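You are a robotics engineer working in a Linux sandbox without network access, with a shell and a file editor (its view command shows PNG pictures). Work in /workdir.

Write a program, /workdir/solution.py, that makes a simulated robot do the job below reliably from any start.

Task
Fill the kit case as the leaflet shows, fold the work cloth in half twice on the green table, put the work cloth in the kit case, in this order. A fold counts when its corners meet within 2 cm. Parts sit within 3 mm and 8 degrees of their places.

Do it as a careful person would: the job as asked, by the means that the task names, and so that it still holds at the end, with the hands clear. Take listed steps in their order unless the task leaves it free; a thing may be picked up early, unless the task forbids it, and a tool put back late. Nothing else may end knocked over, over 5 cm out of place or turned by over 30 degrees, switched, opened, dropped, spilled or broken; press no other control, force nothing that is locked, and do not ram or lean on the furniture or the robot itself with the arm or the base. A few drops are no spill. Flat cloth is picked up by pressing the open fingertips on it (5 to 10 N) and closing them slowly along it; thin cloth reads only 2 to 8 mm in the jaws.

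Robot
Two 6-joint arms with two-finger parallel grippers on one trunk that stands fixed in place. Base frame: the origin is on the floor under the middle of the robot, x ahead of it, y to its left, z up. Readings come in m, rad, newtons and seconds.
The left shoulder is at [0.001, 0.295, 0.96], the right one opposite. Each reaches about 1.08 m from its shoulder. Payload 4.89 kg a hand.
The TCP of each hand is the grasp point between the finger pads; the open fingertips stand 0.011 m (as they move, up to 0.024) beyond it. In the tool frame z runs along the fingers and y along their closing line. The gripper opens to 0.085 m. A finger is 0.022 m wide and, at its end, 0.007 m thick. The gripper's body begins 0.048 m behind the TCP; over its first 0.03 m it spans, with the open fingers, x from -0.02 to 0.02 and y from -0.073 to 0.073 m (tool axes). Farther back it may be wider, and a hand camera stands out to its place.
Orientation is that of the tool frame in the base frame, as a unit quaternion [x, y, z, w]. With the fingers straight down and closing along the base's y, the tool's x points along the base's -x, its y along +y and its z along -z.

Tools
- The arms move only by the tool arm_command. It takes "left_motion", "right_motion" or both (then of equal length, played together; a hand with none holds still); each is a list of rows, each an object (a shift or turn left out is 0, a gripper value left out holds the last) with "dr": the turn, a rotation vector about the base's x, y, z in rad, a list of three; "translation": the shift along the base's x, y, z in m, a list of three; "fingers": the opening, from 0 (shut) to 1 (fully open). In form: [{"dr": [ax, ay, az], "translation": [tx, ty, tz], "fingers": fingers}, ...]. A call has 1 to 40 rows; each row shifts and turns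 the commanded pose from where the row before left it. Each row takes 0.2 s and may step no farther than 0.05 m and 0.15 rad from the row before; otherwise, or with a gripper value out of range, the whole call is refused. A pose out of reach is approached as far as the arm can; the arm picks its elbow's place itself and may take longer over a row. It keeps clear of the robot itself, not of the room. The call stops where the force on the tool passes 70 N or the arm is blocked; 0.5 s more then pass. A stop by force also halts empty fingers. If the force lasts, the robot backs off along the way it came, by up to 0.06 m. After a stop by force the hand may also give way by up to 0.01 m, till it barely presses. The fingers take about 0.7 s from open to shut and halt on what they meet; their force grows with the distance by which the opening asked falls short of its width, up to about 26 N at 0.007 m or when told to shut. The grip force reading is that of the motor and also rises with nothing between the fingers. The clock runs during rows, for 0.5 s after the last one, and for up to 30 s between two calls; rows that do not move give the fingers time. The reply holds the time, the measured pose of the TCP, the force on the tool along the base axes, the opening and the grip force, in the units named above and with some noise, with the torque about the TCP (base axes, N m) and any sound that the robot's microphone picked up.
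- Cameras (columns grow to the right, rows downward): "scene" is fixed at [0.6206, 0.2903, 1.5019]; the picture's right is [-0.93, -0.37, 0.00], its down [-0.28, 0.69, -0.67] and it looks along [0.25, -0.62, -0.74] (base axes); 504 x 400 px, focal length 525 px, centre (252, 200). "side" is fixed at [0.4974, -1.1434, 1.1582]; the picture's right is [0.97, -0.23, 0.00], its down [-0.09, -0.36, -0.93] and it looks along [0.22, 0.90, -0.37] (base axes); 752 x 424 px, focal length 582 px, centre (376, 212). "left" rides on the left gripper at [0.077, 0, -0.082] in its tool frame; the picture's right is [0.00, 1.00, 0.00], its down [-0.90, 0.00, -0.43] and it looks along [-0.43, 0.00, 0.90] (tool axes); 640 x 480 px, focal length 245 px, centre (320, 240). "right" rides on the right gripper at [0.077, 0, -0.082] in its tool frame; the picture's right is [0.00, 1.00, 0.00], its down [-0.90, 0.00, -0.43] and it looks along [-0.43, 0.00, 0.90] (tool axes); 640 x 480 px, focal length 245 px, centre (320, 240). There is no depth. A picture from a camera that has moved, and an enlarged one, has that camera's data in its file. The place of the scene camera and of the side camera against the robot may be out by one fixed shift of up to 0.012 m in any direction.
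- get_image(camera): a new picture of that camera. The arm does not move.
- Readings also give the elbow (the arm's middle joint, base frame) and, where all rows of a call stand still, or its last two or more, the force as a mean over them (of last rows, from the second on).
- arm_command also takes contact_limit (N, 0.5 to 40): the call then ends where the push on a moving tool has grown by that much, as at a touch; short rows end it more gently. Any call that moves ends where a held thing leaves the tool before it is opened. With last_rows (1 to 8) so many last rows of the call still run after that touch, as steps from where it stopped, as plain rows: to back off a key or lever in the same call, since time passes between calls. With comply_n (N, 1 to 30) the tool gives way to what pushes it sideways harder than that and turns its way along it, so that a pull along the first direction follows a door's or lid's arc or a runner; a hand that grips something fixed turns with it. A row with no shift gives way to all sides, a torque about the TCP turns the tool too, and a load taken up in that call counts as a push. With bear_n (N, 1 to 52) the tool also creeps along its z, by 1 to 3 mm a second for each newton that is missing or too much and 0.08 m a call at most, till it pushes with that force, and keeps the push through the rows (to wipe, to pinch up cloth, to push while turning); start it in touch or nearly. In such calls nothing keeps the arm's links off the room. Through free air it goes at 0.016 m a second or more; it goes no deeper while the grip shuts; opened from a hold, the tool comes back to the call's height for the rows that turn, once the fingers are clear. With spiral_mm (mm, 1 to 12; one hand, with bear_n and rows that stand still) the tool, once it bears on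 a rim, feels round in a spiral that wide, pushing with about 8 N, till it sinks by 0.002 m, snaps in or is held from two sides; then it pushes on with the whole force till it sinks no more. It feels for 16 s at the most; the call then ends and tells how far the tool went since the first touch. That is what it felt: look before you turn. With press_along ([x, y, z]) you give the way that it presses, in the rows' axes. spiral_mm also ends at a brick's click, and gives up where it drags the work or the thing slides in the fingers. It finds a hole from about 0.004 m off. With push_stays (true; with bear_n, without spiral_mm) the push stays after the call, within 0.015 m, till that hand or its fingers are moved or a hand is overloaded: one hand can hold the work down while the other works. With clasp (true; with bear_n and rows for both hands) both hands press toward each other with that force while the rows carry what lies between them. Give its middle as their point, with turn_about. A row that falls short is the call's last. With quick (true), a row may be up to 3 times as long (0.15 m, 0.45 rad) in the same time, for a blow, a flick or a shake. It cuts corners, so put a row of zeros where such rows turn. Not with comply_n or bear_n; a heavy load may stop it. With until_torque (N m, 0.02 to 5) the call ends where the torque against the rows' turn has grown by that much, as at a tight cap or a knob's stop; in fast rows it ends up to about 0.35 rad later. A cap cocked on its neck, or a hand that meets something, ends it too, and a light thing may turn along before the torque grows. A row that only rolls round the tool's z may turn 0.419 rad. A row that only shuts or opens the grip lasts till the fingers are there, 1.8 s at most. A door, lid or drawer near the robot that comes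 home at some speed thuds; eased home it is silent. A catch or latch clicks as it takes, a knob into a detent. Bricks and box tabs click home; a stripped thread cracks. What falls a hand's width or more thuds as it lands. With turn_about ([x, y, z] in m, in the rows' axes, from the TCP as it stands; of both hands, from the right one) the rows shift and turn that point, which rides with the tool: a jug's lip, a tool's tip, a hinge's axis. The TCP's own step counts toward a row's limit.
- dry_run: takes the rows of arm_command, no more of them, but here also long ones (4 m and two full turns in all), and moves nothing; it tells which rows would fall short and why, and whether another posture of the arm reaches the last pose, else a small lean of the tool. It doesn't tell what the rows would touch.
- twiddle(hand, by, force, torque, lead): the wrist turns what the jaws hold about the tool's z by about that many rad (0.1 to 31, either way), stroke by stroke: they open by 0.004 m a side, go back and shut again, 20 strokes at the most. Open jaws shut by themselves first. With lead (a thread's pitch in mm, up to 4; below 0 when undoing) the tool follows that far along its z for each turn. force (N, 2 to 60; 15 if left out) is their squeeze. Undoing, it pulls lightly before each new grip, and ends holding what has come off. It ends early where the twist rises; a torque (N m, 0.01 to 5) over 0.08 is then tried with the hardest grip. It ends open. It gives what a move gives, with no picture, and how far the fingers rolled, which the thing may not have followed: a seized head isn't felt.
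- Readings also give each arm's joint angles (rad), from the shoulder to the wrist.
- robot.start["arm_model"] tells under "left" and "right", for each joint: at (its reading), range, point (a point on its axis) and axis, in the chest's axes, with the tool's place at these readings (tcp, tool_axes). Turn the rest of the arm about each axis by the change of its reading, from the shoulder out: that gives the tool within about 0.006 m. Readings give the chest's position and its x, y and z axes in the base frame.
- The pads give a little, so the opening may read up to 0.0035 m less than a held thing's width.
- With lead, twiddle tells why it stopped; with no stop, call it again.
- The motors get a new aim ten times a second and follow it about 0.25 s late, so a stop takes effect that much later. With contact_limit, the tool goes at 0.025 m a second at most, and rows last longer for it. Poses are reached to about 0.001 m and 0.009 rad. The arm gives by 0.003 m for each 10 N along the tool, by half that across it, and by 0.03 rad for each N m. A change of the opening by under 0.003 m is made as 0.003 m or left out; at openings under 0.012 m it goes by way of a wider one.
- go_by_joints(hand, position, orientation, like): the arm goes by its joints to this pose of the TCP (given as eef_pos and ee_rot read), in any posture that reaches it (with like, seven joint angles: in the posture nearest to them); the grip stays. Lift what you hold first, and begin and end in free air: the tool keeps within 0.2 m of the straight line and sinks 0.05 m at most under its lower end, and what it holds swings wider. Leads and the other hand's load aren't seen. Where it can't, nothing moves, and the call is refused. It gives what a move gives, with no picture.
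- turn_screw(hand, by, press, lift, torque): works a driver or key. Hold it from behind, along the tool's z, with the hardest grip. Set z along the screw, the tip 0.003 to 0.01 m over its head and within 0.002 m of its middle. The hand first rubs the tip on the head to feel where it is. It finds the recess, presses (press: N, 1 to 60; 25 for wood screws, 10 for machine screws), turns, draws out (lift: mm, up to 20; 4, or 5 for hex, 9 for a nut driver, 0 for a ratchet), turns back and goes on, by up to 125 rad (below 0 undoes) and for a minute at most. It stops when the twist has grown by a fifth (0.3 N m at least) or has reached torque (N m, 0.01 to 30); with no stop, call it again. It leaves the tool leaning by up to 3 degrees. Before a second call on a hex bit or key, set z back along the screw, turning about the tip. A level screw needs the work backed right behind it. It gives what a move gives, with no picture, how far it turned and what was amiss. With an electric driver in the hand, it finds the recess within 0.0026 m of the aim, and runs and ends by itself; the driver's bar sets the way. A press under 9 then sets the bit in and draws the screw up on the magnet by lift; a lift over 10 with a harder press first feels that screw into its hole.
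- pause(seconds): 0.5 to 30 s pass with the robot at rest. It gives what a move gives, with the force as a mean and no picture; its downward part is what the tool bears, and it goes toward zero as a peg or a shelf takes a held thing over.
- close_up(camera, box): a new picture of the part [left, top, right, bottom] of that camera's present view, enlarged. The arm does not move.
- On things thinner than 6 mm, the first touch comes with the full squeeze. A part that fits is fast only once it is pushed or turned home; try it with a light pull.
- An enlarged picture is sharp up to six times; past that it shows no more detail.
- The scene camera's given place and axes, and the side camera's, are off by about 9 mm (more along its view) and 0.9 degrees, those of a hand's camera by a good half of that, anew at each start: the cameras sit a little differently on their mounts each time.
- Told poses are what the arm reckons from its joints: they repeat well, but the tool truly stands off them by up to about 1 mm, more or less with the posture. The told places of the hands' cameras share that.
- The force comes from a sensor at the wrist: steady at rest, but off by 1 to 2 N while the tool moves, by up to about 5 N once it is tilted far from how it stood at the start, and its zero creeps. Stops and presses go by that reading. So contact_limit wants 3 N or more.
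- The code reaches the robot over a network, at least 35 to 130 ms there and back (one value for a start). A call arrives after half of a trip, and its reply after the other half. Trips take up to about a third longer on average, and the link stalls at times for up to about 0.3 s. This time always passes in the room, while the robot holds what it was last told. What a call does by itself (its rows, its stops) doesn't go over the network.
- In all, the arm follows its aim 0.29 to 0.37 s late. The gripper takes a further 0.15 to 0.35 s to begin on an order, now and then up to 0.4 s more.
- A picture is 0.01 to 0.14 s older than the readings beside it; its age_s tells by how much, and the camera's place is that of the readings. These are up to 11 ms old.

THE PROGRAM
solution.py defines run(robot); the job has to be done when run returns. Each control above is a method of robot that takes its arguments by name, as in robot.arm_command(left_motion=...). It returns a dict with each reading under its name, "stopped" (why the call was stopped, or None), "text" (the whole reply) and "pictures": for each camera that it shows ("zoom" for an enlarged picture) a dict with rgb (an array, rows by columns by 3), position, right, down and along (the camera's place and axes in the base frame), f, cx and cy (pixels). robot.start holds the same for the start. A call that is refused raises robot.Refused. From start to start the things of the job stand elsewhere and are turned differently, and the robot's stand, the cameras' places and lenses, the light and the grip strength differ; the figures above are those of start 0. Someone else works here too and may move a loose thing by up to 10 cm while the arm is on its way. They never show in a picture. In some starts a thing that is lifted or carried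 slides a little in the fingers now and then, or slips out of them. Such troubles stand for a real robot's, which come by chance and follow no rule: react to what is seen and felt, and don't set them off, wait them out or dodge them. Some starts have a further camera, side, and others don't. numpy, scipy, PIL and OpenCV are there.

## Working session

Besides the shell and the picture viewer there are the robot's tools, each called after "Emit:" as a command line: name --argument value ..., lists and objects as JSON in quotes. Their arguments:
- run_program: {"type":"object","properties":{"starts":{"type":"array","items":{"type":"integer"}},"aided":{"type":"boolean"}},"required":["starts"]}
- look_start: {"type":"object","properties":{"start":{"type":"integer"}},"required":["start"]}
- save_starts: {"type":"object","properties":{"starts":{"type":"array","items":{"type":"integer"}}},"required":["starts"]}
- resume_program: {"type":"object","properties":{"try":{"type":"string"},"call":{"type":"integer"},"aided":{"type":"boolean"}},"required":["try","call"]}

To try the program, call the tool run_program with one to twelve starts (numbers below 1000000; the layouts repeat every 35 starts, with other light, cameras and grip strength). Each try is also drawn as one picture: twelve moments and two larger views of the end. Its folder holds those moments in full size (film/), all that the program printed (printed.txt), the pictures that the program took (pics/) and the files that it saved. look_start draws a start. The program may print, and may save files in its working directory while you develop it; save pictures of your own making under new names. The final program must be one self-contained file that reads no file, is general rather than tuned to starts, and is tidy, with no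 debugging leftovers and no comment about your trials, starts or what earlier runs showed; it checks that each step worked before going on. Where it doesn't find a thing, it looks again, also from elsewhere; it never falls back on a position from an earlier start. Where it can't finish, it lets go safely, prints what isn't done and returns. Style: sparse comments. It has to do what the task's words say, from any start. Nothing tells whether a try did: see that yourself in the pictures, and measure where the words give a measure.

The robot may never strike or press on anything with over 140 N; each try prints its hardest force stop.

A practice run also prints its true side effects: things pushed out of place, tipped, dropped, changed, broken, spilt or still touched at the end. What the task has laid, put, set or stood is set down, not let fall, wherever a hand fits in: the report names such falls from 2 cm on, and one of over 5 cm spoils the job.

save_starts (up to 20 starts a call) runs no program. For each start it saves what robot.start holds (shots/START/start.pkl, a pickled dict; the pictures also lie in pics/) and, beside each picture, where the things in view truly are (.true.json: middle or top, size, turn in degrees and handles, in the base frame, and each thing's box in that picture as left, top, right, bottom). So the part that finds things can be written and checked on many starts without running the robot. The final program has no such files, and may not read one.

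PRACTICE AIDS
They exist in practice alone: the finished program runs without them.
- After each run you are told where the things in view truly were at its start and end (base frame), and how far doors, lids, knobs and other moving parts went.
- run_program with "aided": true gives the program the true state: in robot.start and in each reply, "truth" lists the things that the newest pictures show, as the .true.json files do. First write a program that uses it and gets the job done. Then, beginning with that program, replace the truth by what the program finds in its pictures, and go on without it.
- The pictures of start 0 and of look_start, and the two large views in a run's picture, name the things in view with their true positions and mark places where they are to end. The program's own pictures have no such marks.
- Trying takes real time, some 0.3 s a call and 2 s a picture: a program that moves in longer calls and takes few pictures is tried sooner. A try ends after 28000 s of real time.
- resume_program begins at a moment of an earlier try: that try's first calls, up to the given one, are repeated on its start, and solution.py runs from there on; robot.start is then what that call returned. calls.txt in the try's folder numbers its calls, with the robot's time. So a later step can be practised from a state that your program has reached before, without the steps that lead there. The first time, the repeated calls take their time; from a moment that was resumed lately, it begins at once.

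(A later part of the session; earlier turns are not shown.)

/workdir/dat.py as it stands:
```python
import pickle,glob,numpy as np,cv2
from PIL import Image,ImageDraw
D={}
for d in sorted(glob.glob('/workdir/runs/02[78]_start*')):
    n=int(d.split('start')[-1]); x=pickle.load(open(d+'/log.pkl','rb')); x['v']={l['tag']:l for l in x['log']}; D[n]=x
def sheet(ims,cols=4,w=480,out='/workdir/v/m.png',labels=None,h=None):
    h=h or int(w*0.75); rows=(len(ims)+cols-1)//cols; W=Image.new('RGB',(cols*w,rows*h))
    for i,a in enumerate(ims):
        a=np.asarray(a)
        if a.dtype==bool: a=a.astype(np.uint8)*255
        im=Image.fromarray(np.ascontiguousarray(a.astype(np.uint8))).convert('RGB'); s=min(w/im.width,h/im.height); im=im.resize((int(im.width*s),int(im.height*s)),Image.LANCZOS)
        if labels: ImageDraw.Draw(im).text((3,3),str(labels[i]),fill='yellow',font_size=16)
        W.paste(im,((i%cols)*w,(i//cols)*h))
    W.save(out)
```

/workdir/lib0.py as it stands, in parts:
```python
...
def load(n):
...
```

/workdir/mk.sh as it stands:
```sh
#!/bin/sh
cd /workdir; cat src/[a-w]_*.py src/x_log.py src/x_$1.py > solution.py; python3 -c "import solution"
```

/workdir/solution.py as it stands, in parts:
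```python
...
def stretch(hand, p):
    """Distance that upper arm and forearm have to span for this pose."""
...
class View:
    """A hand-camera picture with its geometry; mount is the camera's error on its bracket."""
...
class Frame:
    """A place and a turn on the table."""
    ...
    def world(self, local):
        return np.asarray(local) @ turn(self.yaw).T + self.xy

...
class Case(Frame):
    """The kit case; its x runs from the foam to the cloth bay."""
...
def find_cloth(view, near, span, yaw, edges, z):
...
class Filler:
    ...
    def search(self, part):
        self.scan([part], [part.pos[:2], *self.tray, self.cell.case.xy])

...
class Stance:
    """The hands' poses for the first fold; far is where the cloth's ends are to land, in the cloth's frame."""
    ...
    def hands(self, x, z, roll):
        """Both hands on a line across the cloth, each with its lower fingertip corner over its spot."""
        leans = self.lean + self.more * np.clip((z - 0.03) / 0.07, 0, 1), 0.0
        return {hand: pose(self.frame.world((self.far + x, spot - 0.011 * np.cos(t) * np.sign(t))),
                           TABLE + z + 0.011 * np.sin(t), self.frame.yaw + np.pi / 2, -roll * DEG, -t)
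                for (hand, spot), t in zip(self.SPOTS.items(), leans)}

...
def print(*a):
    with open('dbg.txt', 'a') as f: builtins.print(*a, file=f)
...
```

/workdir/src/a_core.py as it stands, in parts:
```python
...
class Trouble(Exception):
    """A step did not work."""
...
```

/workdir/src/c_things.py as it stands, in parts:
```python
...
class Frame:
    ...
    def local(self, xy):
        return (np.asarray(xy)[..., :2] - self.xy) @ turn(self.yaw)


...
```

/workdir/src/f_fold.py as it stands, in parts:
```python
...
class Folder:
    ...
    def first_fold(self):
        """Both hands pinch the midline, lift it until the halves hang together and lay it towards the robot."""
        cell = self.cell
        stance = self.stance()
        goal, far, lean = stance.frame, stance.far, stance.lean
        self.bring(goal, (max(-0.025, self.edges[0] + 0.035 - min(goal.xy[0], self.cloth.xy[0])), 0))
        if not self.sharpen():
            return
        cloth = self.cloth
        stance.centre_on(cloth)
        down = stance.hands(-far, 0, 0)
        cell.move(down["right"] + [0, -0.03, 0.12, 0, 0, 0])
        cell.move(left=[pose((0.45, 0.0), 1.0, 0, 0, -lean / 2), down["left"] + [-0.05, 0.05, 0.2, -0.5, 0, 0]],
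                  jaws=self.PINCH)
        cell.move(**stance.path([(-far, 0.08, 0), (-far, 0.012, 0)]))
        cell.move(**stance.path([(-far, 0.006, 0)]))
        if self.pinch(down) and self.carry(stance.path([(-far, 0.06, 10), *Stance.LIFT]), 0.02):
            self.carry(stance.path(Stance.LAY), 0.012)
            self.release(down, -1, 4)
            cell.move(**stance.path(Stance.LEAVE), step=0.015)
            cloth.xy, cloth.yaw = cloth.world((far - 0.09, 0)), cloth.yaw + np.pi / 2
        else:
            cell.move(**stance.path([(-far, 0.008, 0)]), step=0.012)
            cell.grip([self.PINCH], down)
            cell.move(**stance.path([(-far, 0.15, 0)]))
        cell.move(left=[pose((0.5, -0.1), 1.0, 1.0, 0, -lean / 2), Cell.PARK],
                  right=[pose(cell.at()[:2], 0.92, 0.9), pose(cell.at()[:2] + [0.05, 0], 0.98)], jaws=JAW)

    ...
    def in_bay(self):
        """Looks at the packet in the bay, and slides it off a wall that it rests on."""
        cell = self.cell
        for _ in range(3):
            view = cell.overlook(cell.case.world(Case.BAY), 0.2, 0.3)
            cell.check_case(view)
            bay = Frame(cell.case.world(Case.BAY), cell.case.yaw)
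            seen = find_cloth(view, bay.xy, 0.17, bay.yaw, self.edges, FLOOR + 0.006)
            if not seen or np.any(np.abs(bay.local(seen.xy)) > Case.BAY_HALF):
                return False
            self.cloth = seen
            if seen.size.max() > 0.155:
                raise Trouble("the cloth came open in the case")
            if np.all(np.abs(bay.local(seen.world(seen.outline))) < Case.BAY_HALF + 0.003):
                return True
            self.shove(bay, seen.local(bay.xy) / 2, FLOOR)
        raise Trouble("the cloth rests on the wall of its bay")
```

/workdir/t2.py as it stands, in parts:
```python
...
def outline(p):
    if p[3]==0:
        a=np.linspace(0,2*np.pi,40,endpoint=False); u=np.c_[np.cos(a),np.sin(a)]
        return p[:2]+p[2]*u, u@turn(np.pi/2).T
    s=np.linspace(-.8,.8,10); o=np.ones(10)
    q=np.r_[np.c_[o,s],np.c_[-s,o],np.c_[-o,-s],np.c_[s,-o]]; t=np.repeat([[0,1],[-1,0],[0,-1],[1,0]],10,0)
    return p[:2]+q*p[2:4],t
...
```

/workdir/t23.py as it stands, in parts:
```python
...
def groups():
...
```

View /workdir/runs/065_start215/film.png

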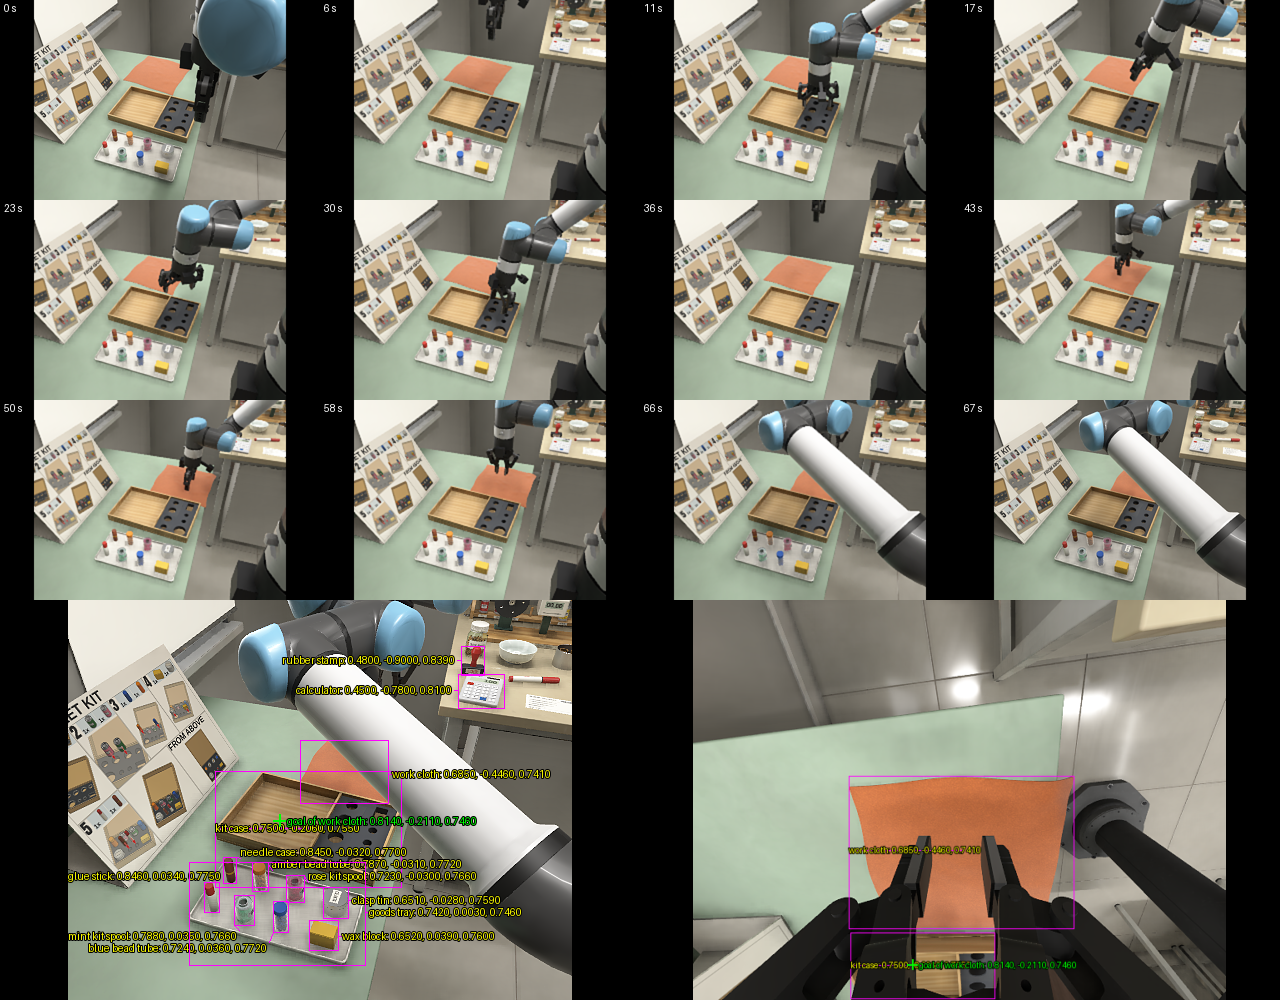

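```bash
cd /workdir && cat > t43.py <<'EOF'
import solution as S, numpy as np, glob, re
D=S.DEG
out=[]
for f in sorted(glob.glob('runs/05[4-9]*/dbg.txt')+glob.glob('runs/06*/dbg.txt')):
    m=re.search(r'stance \[ *(\S+) +(\S+) *\] (\S+) lean (\d+) (\d+) (\S+)',open(f).read())
    if not m: continue
    x,y,yaw,lean,more,far=map(float,m.groups())
    st=S.Stance(S.Frame((x,y),yaw*D),lean*D,more*D,far)
    down=st.hands(-far,0,0)
    p=down['left']+[-0.05, 0.05, 0.2, -0.5, 0, 0]
    out.append((round(S.stretch('left',p),3),f[5:-8],lean,yaw,round(S.stretch('left',down['left']),3),round(S.stretch('left',st.hands(-far,0.08,0)['left']),3)))
for o in sorted(out)[-14:]: print(*o)
print([o for o in out if '215' in o[1]])
EOF
python3 t43.py; cat > /tmp/probe.py <<'EOF'
def run(robot):
    print(robot.start['text'][:1500])
EOF
cp /tmp/probe.py solution.py
```

```text
0.808 059_start208 30.0 0.0 0.801 0.803
0.808 060_start209 35.0 0.0 0.801 0.784
0.808 061_start209 35.0 0.0 0.801 0.784
0.808 063_start224 30.0 0.0 0.8 0.802
0.808 064_start62 30.0 2.0 0.801 0.803
0.808 065_start62 30.0 2.0 0.801 0.803
0.809 065_start69 35.0 0.0 0.802 0.786
0.81 059_start203 30.0 0.0 0.801 0.803
0.81 064_start69 35.0 0.0 0.803 0.786
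0.812 063_start219 30.0 0.0 0.803 0.806
0.812 063_start220 25.0 -4.0 0.803 0.807
0.813 054_start59 30.0 -2.0 0.802 0.804
0.813 065_start215 30.0 -5.0 0.799 0.802
0.814 063_start215 30.0 -5.0 0.801 0.804
[(np.float64(0.814), '063_start215', 30.0, -5.0, np.float64(0.801), np.float64(0.804)), (np.float64(0.804), '064_start215', 25.0, 0.0, np.float64(0.802), np.float64(0.806)), (np.float64(0.813), '065_start215', 30.0, -5.0, np.float64(0.799), np.float64(0.802))]
```

Emit:
resume_program --try "065_start215" --call 41

```text
start 215: the program ran to its end; ended at 66 s after 0 calls; force stops 0; side effects: none; picture: runs/066_start215/film.png
truly, at the start (base frame, m): kit case middle [0.75, -0.206, 0.755], turned -95.0 degrees; amber bead tube middle [0.787, -0.031, 0.772], turned -91.0 degrees; rose kit spool middle [0.723, -0.03, 0.766], turned -91.0 degrees; mint kit spool middle [0.788, 0.035, 0.766], turned -91.0 degrees; blue bead tube middle [0.724, 0.036, 0.772], turned -91.0 degrees; clasp tin middle [0.651, -0.028, 0.759], turned -91.0 degrees; needle case middle [0.845, -0.032, 0.77], turned -91.0 degrees; glue stick middle [0.846, 0.034, 0.775], turned -91.0 degrees; wax block middle [0.652, 0.039, 0.76], turned -1.0 degrees; work cloth middle [0.825, -0.493, 0.741], its own corners [[0.712, -0.339, 0.741], [0.671, -0.596, 0.741], [0.93, -0.641, 0.741], [0.971, -0.384, 0.741]], 100% lying open; green table top [0.9, -0.045, 0.74], turned -90.0 degrees; kit case top [0.814, -0.211, 0.746], turned -95.0 degrees; goods tray middle [0.742, 0.003, 0.746], turned -91.0 degrees; calculator middle [0.45, -0.78, 0.81], turned 174.0 degrees
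truly, at the end (base frame, m): kit case middle [0.75, -0.206, 0.755], turned -95.0 degrees; amber bead tube middle [0.787, -0.031, 0.772], turned -91.0 degrees; rose kit spool middle [0.723, -0.03, 0.766], turned -91.0 degrees; mint kit spool middle [0.788, 0.035, 0.766], turned -91.0 degrees; blue bead tube middle [0.724, 0.036, 0.772], turned -91.0 degrees; clasp tin middle [0.651, -0.028, 0.759], turned -91.0 degrees; needle case middle [0.845, -0.032, 0.77], turned -91.0 degrees; glue stick middle [0.846, 0.034, 0.775], turned -91.0 degrees; wax block middle [0.652, 0.039, 0.76], turned -1.0 degrees; work cloth middle [0.685, -0.446, 0.741], its own corners [[0.559, -0.302, 0.741], [0.543, -0.561, 0.731], [0.803, -0.583, 0.741], [0.821, -0.324, 0.741]], 100% lying open; green table top [0.9, -0.045, 0.74], turned -90.0 degrees; kit case top [0.814, -0.211, 0.746], turned -95.0 degrees; calculator middle [0.45, -0.78, 0.81], turned 174.0 degrees; goods tray middle [0.742, 0.003, 0.746], turned -91.0 degrees; rubber stamp middle [0.48, -0.9, 0.839], turned -172.0 degrees
time_s: 66.3
left_eef_pos: [0.6499, -0.278, 0.9685]
left_ee_rot: [-0.425, 0.869, -0.113, -0.226]
left_contact_force: [0.4, 1.2, -3.1]
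left_moment: [-0.3, 0.21, 0.05]
left_width: 0.0304
left_finger_force: 0.0
left_joint angles: [0.59, 1.278, 0.0, 0.035, 1.276, 1.061, 1.489]
left_elbow: [0.394, 0.188, 1.0831]
left hand out of reach, approached as far as the arm can: row 19 (row 19: joint 3 at its end (1 is at the shoulder); short by 0.017 m and 0.035 rad)
right_eef_pos: [0.6777, -0.575, 0.8827]
right_ee_rot: [-0.663, 0.748, -0.001, 0.001]
right_contact_force: [-0.4, 1.1, 0.0]
right_moment: [-0.17, -0.06, 0.01]
right_width: 0.0299
right_finger_force: 0.1
right_joint angles: [-0.459, 0.471, 0.0, 1.677, 2.152, 1.571, -1.909]
right_elbow: [0.2362, -0.499, 1.3389]
left joints allow a turn about the tool's z of: [4.538, -1.571]
chest position: [0.0004, -0.0001, 0.9601]
chest axes: [[1.0, 0.0, -0.0003], [0.0, 1.0, 0.0001], [0.0003, -0.0001, 1.0]]
```

```bash
cd /workdir && ./mk.sh full && sed -i 's/p=down\[.left.\]+.*/p=down["left"]+[-0.06, 0.075, 0.19, -0.5, 0, 0]/' t43.py && python3 t43.py | tail -4 | cut -c1-100; cat dev.py | head -40; cat > t44.py <<'EOF'
from dev import *
import glob,re,pickle
import solution as S
rows=[]
for d in sorted(glob.glob('runs/06[34]*')+glob.glob('runs/059*')):
    t=open(d+'/dbg.txt').read()
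    e=re.findall(r'RES end max ([\d.]+)',t)
    D=pickle.load(open(d+'/log.pkl','rb'))
    L=[l for l in D['log'] if l['tag']=='bay']
    if not L: continue
    l=L[-1]; v=S.View(l['pic'],D['mount'],D['gain']); case=S.Case(*l['case'])
    c=S.find_cloth(v,case.world(S.Case.BAY),0.17,case.yaw,np.array([0.5,-0.9]),S.FLOOR+0.006)
    ext=np.ptp(c.outline,axis=0); r=cv2.minAreaRect(c.outline.astype(np.float32))[1]
    rows.append((float(e[-1]),d[5:],(ext*1e3).round(),round(c.area/np.prod(r),3),round(np.prod(r)*1e4),(np.array(r)*1e3).round()))
for r in sorted(rows,key=lambda r:r[0]): print(*r)
EOF
python3 t44.py
```

```text
0.787 054_start59 30.0 -2.0 0.802 0.804
0.787 065_start215 30.0 -5.0 0.799 0.802
0.788 063_start215 30.0 -5.0 0.801 0.804
[(np.float64(0.788), '063_start215', 30.0, -5.0, np.float64(0.801), np.float64(0.804)), (np.float64(
from dat import *
import time
exec(''.join(open(f).read() for f in sorted(glob.glob('/workdir/src/[a-w]_*.py'))))
np.set_printoptions(suppress=True,linewidth=200)
NAMES=['mint kit spool','rose kit spool','blue bead tube','amber bead tube','wax block','clasp tin','glue stick','needle case']
def runlog(r,n):
    x=pickle.load(open(glob.glob(f'/workdir/runs/{r}_start{n}')[0]+'/log.pkl','rb'))
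    for l in x['log']:
        v=l['v']=View(l['pic'],x['mount'],x['gain']); st=l['state']; l['tcp']=np.array(st['right_eef_pos']); l['rot']=Rotation.from_quat(st['right_ee_rot'])
        v.hidden=v.cover([l['tcp']+l['rot'].apply(s) for s in finger_solids(st['right_width'])],0.0005)
    return x['log']
def draw(l,part,pos,rot,col=(255,255,0),im=None):
    v=l['v']; im=l['pic']['rgb'].copy() if im is None else im
    if pos is not None:
        for p in v.project(pos+rot.apply(contour(v,part,pos,rot)[0])): cv2.circle(im,tuple(np.round(p).astype(int).tolist()),1,col,-1)
    return im
def heldpose(l):
    rot=Rotation.from_quat(l['state']['right_ee_rot']); return np.array(l['state']['right_eef_pos'])+rot.apply(l['held'][0]),rot*l['held'][1]
PARTS={p.name:p for p in kit()}
7.0 059_start201 [145. 128.] 0.889 182 [142. 128.]
7.0 059_start202 [140. 129.] 0.911 180 [136. 132.]
7.0 059_start203 [142. 128.] 0.917 179 [140. 128.]
7.0 059_start209 [142. 129.] 0.904 178 [135. 133.]
7.0 063_start215 [136. 133.] 0.912 180 [133. 135.]
7.0 064_start215 [140. 132.] 0.908 178 [132. 135.]
7.0 064_start223 [141. 129.] 0.906 177 [135. 131.]
8.0 059_start207 [141. 132.] 0.905 180 [133. 135.]
8.0 063_start220 [140. 129.] 0.924 178 [134. 133.]
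9.0 059_start208 [142. 129.] 0.905 183 [140. 131.]
9.0 063_start216 [140. 133.] 0.915 179 [134. 134.]
9.0 063_start217 [142. 127.] 0.911 179 [138. 130.]
9.0 063_start229 [140. 130.] 0.914 176 [135. 131.]
10.0 059_start211 [140. 128.] 0.922 179 [139. 128.]
10.0 063_start219 [140. 130.] 0.912 182 [137. 132.]
10.0 064_start70 [141. 129.] 0.919 182 [141. 129.]
11.0 063_start224 [139. 130.] 0.922 174 [134. 131.]
11.0 064_start221 [141. 133.] 0.924 177 [133. 133.]
12.0 059_start205 [141. 129.] 0.913 181 [141. 128.]
12.0 059_start206 [140. 130.] 0.924 174 [135. 129.]
12.0 063_start200 [139. 130.] 0.923 180 [137. 131.]
12.0 063_start221 [140. 129.] 0.918 176 [135. 130.]
12.0 063_start223 [140. 130.] 0.9 178 [135. 132.]
13.0 059_start210 [140. 131.] 0.888 184 [140. 131.]
13.0 063_start222 [139. 130.] 0.924 173 [133. 130.]
14.0 064_start204 [143. 129.] 0.909 184 [129. 143.]
18.0 064_start205 [139. 131.] 0.934 180 [137. 131.]
21.0 059_start204 [144. 132.] 0.898 189 [144. 132.]
21.0 064_start225 [142. 132.] 0.912 186 [141. 132.]
29.0 064_start218 [146. 133.] 0.882 195 [133. 146.]
30.0 064_start62 [147. 135.] 0.871 199 [135. 147.]
38.0 064_start69 [148. 139.] 0.873 203 [147. 138.]
41.0 064_start207 [146. 139.] 0.842 201 [146. 138.]
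42.0 064_start210 [148. 139.] 0.854 205 [148. 139.]
50.0 063_start218 [156. 144.] 0.809 220 [153. 144.]
```

```bash
cd /workdir && python3 - <<'EOF'
p='src/f_fold.py'; s=open(p).read()
s=s.replace('''down["left"] + [-0.05, 0.05, 0.2, -0.5, 0, 0]],
                  jaws=self.PINCH)''','''down["left"] + [-0.06, 0.075, 0.19, -0.5, 0, 0]],
                  jaws=self.PINCH, slack=0.03)''')
s=s.replace('''            if seen.size.max() > 0.155:
                raise Trouble("the cloth came open in the case")
            if np.all(np.abs(bay.local(seen.world(seen.outline))) < Case.BAY_HALF + 0.003):
                return True
''','''            inside = np.all(np.abs(bay.local(seen.world(seen.outline))) < Case.BAY_HALF + 0.003)
            if np.prod(cv2.minAreaRect(seen.outline.astype(np.float32))[1]) > (0.14 if inside else 0.16) ** 2:
                raise Trouble("the cloth lies in the case with its corners apart")
            if inside:
                return True
''')
open(p,'w').write(s)
EOF
./mk.sh full; cat src/y_run.py; cat src/e_kit.py; cat sm.py
```

```text
def run(robot):
    cell = Cell(robot)
    folder = Folder(cell)
    try:
        cell.survey()
        Filler(cell).run()
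        folder.run()
        print("The kit case is filled, and the folded cloth lies in it.")
    except Exception as trouble:
        undone = [f"seat the {part.name}" for part in cell.parts if not part.seated]
        undone += ["fold the cloth", "fold it again"][folder.folds:] + ["lay the cloth in the case"]
        print(f"Stopped: {trouble}. Not done: {', '.join(undone)}.")
        with suppress(Trouble):
            cell.give_up()


def finger_gap(p, width, obstacles):
    """Least distance from the fingers, opened to this width, to the points."""
    d = attitude(p).inv().apply(obstacles - p[:3]) + UP * tip_rise(width)
    thickness = 0.007 + np.clip(-d[:, 2] - 0.03, 0, 0.02)
    across = np.maximum(width / 2 - np.abs(d[:, 1]), np.abs(d[:, 1]) - width / 2 - thickness)
    out = np.c_[np.abs(d[:, 0]) - 0.011, across, d[:, 2]]
    return np.min(np.linalg.norm(np.maximum(out, 0), axis=1) + np.minimum(out.max(axis=1), 0))


class Filler:
    """Moves the parts from the tray to their pockets."""

    CARRY = 0.822
    SIDES = (0, 80, -60)

    def __init__(self, cell):
        self.cell = cell
        self.tray = self.held = self.grip = self.end = None

    def run(self):
        self.find_all()
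        for _ in range(3):
            for part in self.cell.parts:
                self.fill(part)
            self.inspect([part for part in self.cell.parts if part.seated], self.SIDES)
            if all(part.seated for part in self.cell.parts):
                return
        raise Trouble("the kit case could not be filled")

    def fill(self, part):
        try:
            for _ in range(3):
                if not part.seated and self.pick(part):
                    self.place(part)
        except Trouble as trouble:
            print(f"Leaving the {part.name} for later: {trouble}.")
            if self.held:
                self.put_back(part)

    def scan(self, parts, places):
        """Looks down on one place after another until these parts are clearly seen."""
        cell, scores = self.cell, dict.fromkeys(parts, 0.2)
        for place in places:
            xy = np.minimum(place - [0.03, 0], [0.8, 0.1])
            cell.travel(pose(xy, 1.0, 0, 0, cell.reaching(xy, [1.0], 0) or 0), jaws=JAW)
            view = cell.look(level(place, RIM), 0.27)
            for part in parts:
                score, pos, rot = find_standing(view, part, place, 0.17)
                if score > scores[part]:
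                    scores[part], part.pos, part.rot = score, pos, rot
            if min(scores.values()) > 0.28:
                break
        missing = [part.name for part in parts if scores[part] <= 0.2]
        if missing:
            raise Trouble(f"the {' and the '.join(missing)} could not be found")

    def find_all(self):
        cell = self.cell
        self.tray = cell.case.world((-0.02, 0.2)) + np.array([(0, 0), (-0.03, 0.08), (0, -0.1), (0.04, 0.02)])
        self.scan(cell.parts, self.tray)
        block = next(part for part in cell.parts if not part.round)
        for part in cell.parts:
            if part.round:
                part.rot = about_z(wrap(yaw_of(block.rot), np.pi / 2))

    def obstacles(self, part):
        case = self.cell.case
        edges = [rectangle(half, 40)[0] + middle for half, middle in
                 ((Case.FOAM_HALF, Case.FOAM_MIDDLE), (Case.HALF, 0), (Case.BAY_HALF, Case.BAY))]
        points = [level(case.world(np.vstack(edges)), z) for z in (RIM, RIM - 0.005)]
        for other in self.cell.parts:
            if other is not part:
                rim = (circle(other.half[0], 24) if other.round else rectangle(other.half))[0]
                points += [other.pos + other.rot.apply(level(rim, z)) for z in np.linspace(0, other.height, 7)]
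        return np.vstack(points)

    def plan_grip(self, part):
        """The grip with most room for the fingers both at the part and at its pocket."""
        cell, obstacles, width = self.cell, self.obstacles(part), 2 * part.half[0]
        pocket, spin = cell.case.world(part.pocket), cell.case.yaw - yaw_of(part.rot)
        depth = min(0.026, part.height - 0.013) - tip_rise(width)
        if part.round:
            grips = [(yaw, yaw + wrap(spin)) for yaw in cell.case.yaw - wrap(spin) + np.arange(-90, 121, 15) * DEG]
        else:
            start = wrap(yaw_of(part.rot) + np.pi / 2, np.pi)
            grips = [(yaw, cell.case.yaw + end) for yaw in (start, start + np.pi) for end in (-np.pi / 2, np.pi / 2)
                     if yaw < 2.3]
        best = None
        for yaw, end in grips:
            tilts = [cell.reaching(xy, (z + depth, self.CARRY + depth), angle)
                     for xy, z, angle in ((part.pos, part.pos[2], yaw), (pocket, FLOOR, end))]
            if None in tilts:
                continue
            grip = pose(part.pos, part.pos[2] + depth, yaw, 0, max(tilts))
            room = min(finger_gap(grip, width + 0.014, obstacles) - 0.002,
                       finger_gap(pose(pocket, FLOOR + depth, end, 0, max(tilts)), width + 0.005, obstacles))
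            worth = min(room, 0.005) - 0.004 * max(tilts) - 0.0005 * abs(yaw - 0.8) - 0.0002 * abs(end + 0.5 - yaw)
            if best is None or worth > best[0]:
                best = (worth, grip, end)
        if best is None:
            raise Trouble(f"the {part.name} is out of reach")
        return best[1], best[2] - cell.case.yaw

    def spot(self, part, span):
        """Looks for the part from where the hand is; says whether it was seen."""
        view = self.cell.look(part.middle(), span + 0.04)
        score, pos, rot = find_standing(view, part, part.pos, span)
        if score > 0.25:
            part.pos, part.rot = pos, rot
        return score > 0.25

    def confirm(self, part):
        """Checks that the part is between the open fingers, and measures it once more."""
        view = self.cell.look(part.middle(), 0.055)
        part.pos, part.rot, share = fit_part(view, part, part.pos, part.rot, SLIDE[:2] if part.round else SLIDE)
        return share > 0.4

    def search(self, part):
        self.scan([part], [part.pos[:2], *self.tray, self.cell.case.xy])

    def pick(self, part):
        cell, width = self.cell, 2 * part.half[0]
        for _ in range(5):
            grip, self.end = self.plan_grip(part)
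            cell.travel(at_height(grip, 0.82), 0.835, jaws=width + 0.014)
            if not self.spot(part, 0.03):
                self.search(part)
            elif np.linalg.norm(part.pos[:2] - grip[:2]) < 0.008:
                break
        else:
            return False
        grip[:2] = part.pos[:2]
        if not part.round:
            grip[3] += wrap(yaw_of(part.rot) + np.pi / 2 - grip[3], np.pi)
        cell.move(at_height(grip, part.pos[2] + part.height + 0.012))
        touched = cell.move(grip, step=0.01, contact_limit=6)
        if touched or not self.confirm(part):
            cell.move(at_height(grip, 0.83))
            return False
        cell.grip([width + 0.003, width - 0.008, width - 0.008])
        if abs(cell.width() - width + 0.001) > 0.004:
            cell.grip([width + 0.014])
            cell.move(at_height(grip, 0.83))
            return False
        tcp, rot = cell.frame()
        self.held = rot.inv().apply(part.pos - tcp) * [1, 0, 1], rot.inv() * part.rot
        self.grip = grip
        return True

    def carried(self):
        tcp, rot = self.cell.frame()
        return tcp + rot.apply(self.held[0]), rot * self.held[1]

    def aim(self, part, z):
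        """The hand's pose that holds the part upright with its foot at z over its pocket."""
        case, axis = self.cell.case, self.held[1].apply(UP)
        p = pose(case.world(part.pocket), z, case.yaw + self.end, 0, np.arctan2(-axis[0], -axis[2]))
        if not part.round:
            p[3] += wrap(case.yaw - yaw_of(attitude(p) * self.held[1]), np.pi)
        p[:3] += attitude(p).apply(UP * TIP - self.held[0])
        return p

    def holding(self, part):
        return self.cell.width() > 2 * part.half[0] - 0.004

    def measure_held(self, view, part):
        """Fits the part between the fingers, where it may have slid or swung."""
        tcp, hand = self.cell.frame()
        pos, rot = self.carried()
        sideways = np.r_[hand.apply([0, 1, 0]), 0, 0, 0]
        part.pos, part.rot, share = fit_part(view, part, pos, rot, np.array([sideways]), (0.001, 0.0006))
        self.held = hand.inv().apply(part.pos - tcp), hand.inv() * part.rot
        return share

    def line_up(self, part):
        """Brings the part just over its pocket; says whether both are seen to be there."""
        cell = self.cell
        for _ in range(4):
            over = self.aim(part, self.CARRY)
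            cell.travel(over, over[2], step=0.03)
            if not self.holding(part):
                return False
            view = cell.look(level(cell.case.world((-0.05, 0)), FOAM), 0.3)
            part.pos, part.rot = self.carried()
            if not cell.check_case(view):
                cell.relocate_case()
                over = self.aim(part, self.CARRY)
                cell.travel(over, over[2], step=0.03)
            if np.linalg.norm((self.aim(part, self.CARRY) - over)[:2]) < 0.01:
                break
        cell.move(self.aim(part, FOAM + 0.022), step=0.02)
        view = cell.look(level(cell.case.world(part.pocket), FOAM), 0.12)
        if not self.holding(part):
            return False
        self.measure_held(view, part)
        return cell.case.refine(view, cell.parts, (0.003, 0.0015, 0.0008)) > 0.6

    def insert(self, part, spiral):
        cell, still = self.cell, {"right": [{"translation": [0, 0, 0]}] * 4}
        goal = self.aim(part, FOAM + 0.004)
        cell.move(goal, step=0.01)
        cell.rest()
        cell.move(goal)
        cell.move(raised(goal, -0.028), step=0.004, contact_limit=5)
        for search in ({}, {"spiral_mm": spiral}):
            if self.carried()[0][2] > FLOOR + 0.004:
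                cell.play(still, bear_n=6, press_along=[0, 0, -1], **search)
        return self.carried()[0][2] < FOAM - 0.006

    def let_go(self, part):
        cell = self.cell
        part.pos, part.rot = self.carried()
        self.held = None
        cell.grip([2 * part.half[0] + 0.005])
        cell.move(at_height(cell.at(), 0.86), step=0.02)

    def put_back(self, part):
        self.cell.travel(raised(self.grip, 0.025), self.grip[2] + self.CARRY - TRAY, step=0.03)
        self.cell.move(raised(self.grip, -0.01), step=0.004, contact_limit=4)
        self.let_go(part)

    def sits(self, view, part):
        pos, rot = level(self.cell.case.world(part.pocket), FLOOR), about_z(self.cell.case.yaw)
        found, rot, share = fit_part(view, part, pos, rot, SLIDE[:2] if part.round else SLIDE)
        return np.linalg.norm(found - pos) < 0.003 and share > 0.3 and mark_share(view, part, found, rot) > 0.2

    def inspect(self, parts, sides):
        """Looks from these sides (None: from where the hand is) until each part has been seen in its pocket."""
        cell = self.cell
        for side in sides:
            if not parts:
                break
            if side is not None:
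                cell.travel(pose(cell.case.world(Case.FOAM_MIDDLE), 0.87, cell.case.yaw + side * DEG), jaws=JAW)
            view = cell.look(level(cell.case.world((-0.05, 0)), FOAM), 0.25)
            if cell.check_case(view):
                parts = [part for part in parts if not self.sits(view, part)]
            elif side is not None:
                cell.relocate_case()
        for part in parts:
            part.seated = False

    def place(self, part):
        for spiral in (3, 4, 6):
            lined_up = self.line_up(part)
            if not self.holding(part):
                self.held = None
                return self.search(part)
            if lined_up and self.insert(part, spiral):
                self.let_go(part)
                part.seated = True
                return self.inspect([part], (None, *self.SIDES))
        return self.put_back(part)
import sys,glob,re
for d in sorted(glob.glob(f'runs/{sys.argv[1]}_start*'),key=lambda d:int(d.split('start')[-1])):
    out=[]; cur=''
    for l in open(d+'/dbg.txt'):
        s=re.sub(r' +',' ',l.strip()).replace('. ',' ').replace('[ ','[').replace('.]',']').replace('RES ','')
        if not l.startswith((' ','RES','NOTE')): cur=s.split(' [')[0]
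        n=[float(x) for x in re.findall(r'-?\d+\.?\d*',s)]
        if s.startswith('fold1'): out.append(s.split(' mid')[0])
        elif s.startswith('fold2'): out.append(s.split(' mid')[0])
        elif s.startswith('end max'): out.append(s.split(' z')[0])
        elif s.startswith('parts'):
            if max(map(abs,n))>2: out.append(s)
        elif s.startswith('see'): continue
        elif 'False' in s or 'TROUBLE' in s or 'Leaving' in s or ('stop:' in s and 'touch' not in s and 'sank' not in s) or s.startswith("spot") and max(map(abs,n[1:3]))>4 or s.startswith("case") and max(map(abs,n[:2]))>8 or s.startswith('held') and len(n)>5 and (max(map(abs,n[1:4]))>5 or n[4]>3): out.append(f'<{cur}: {s[:100]}>')
    print(d.split('start')[-1],' | '.join(out))
```

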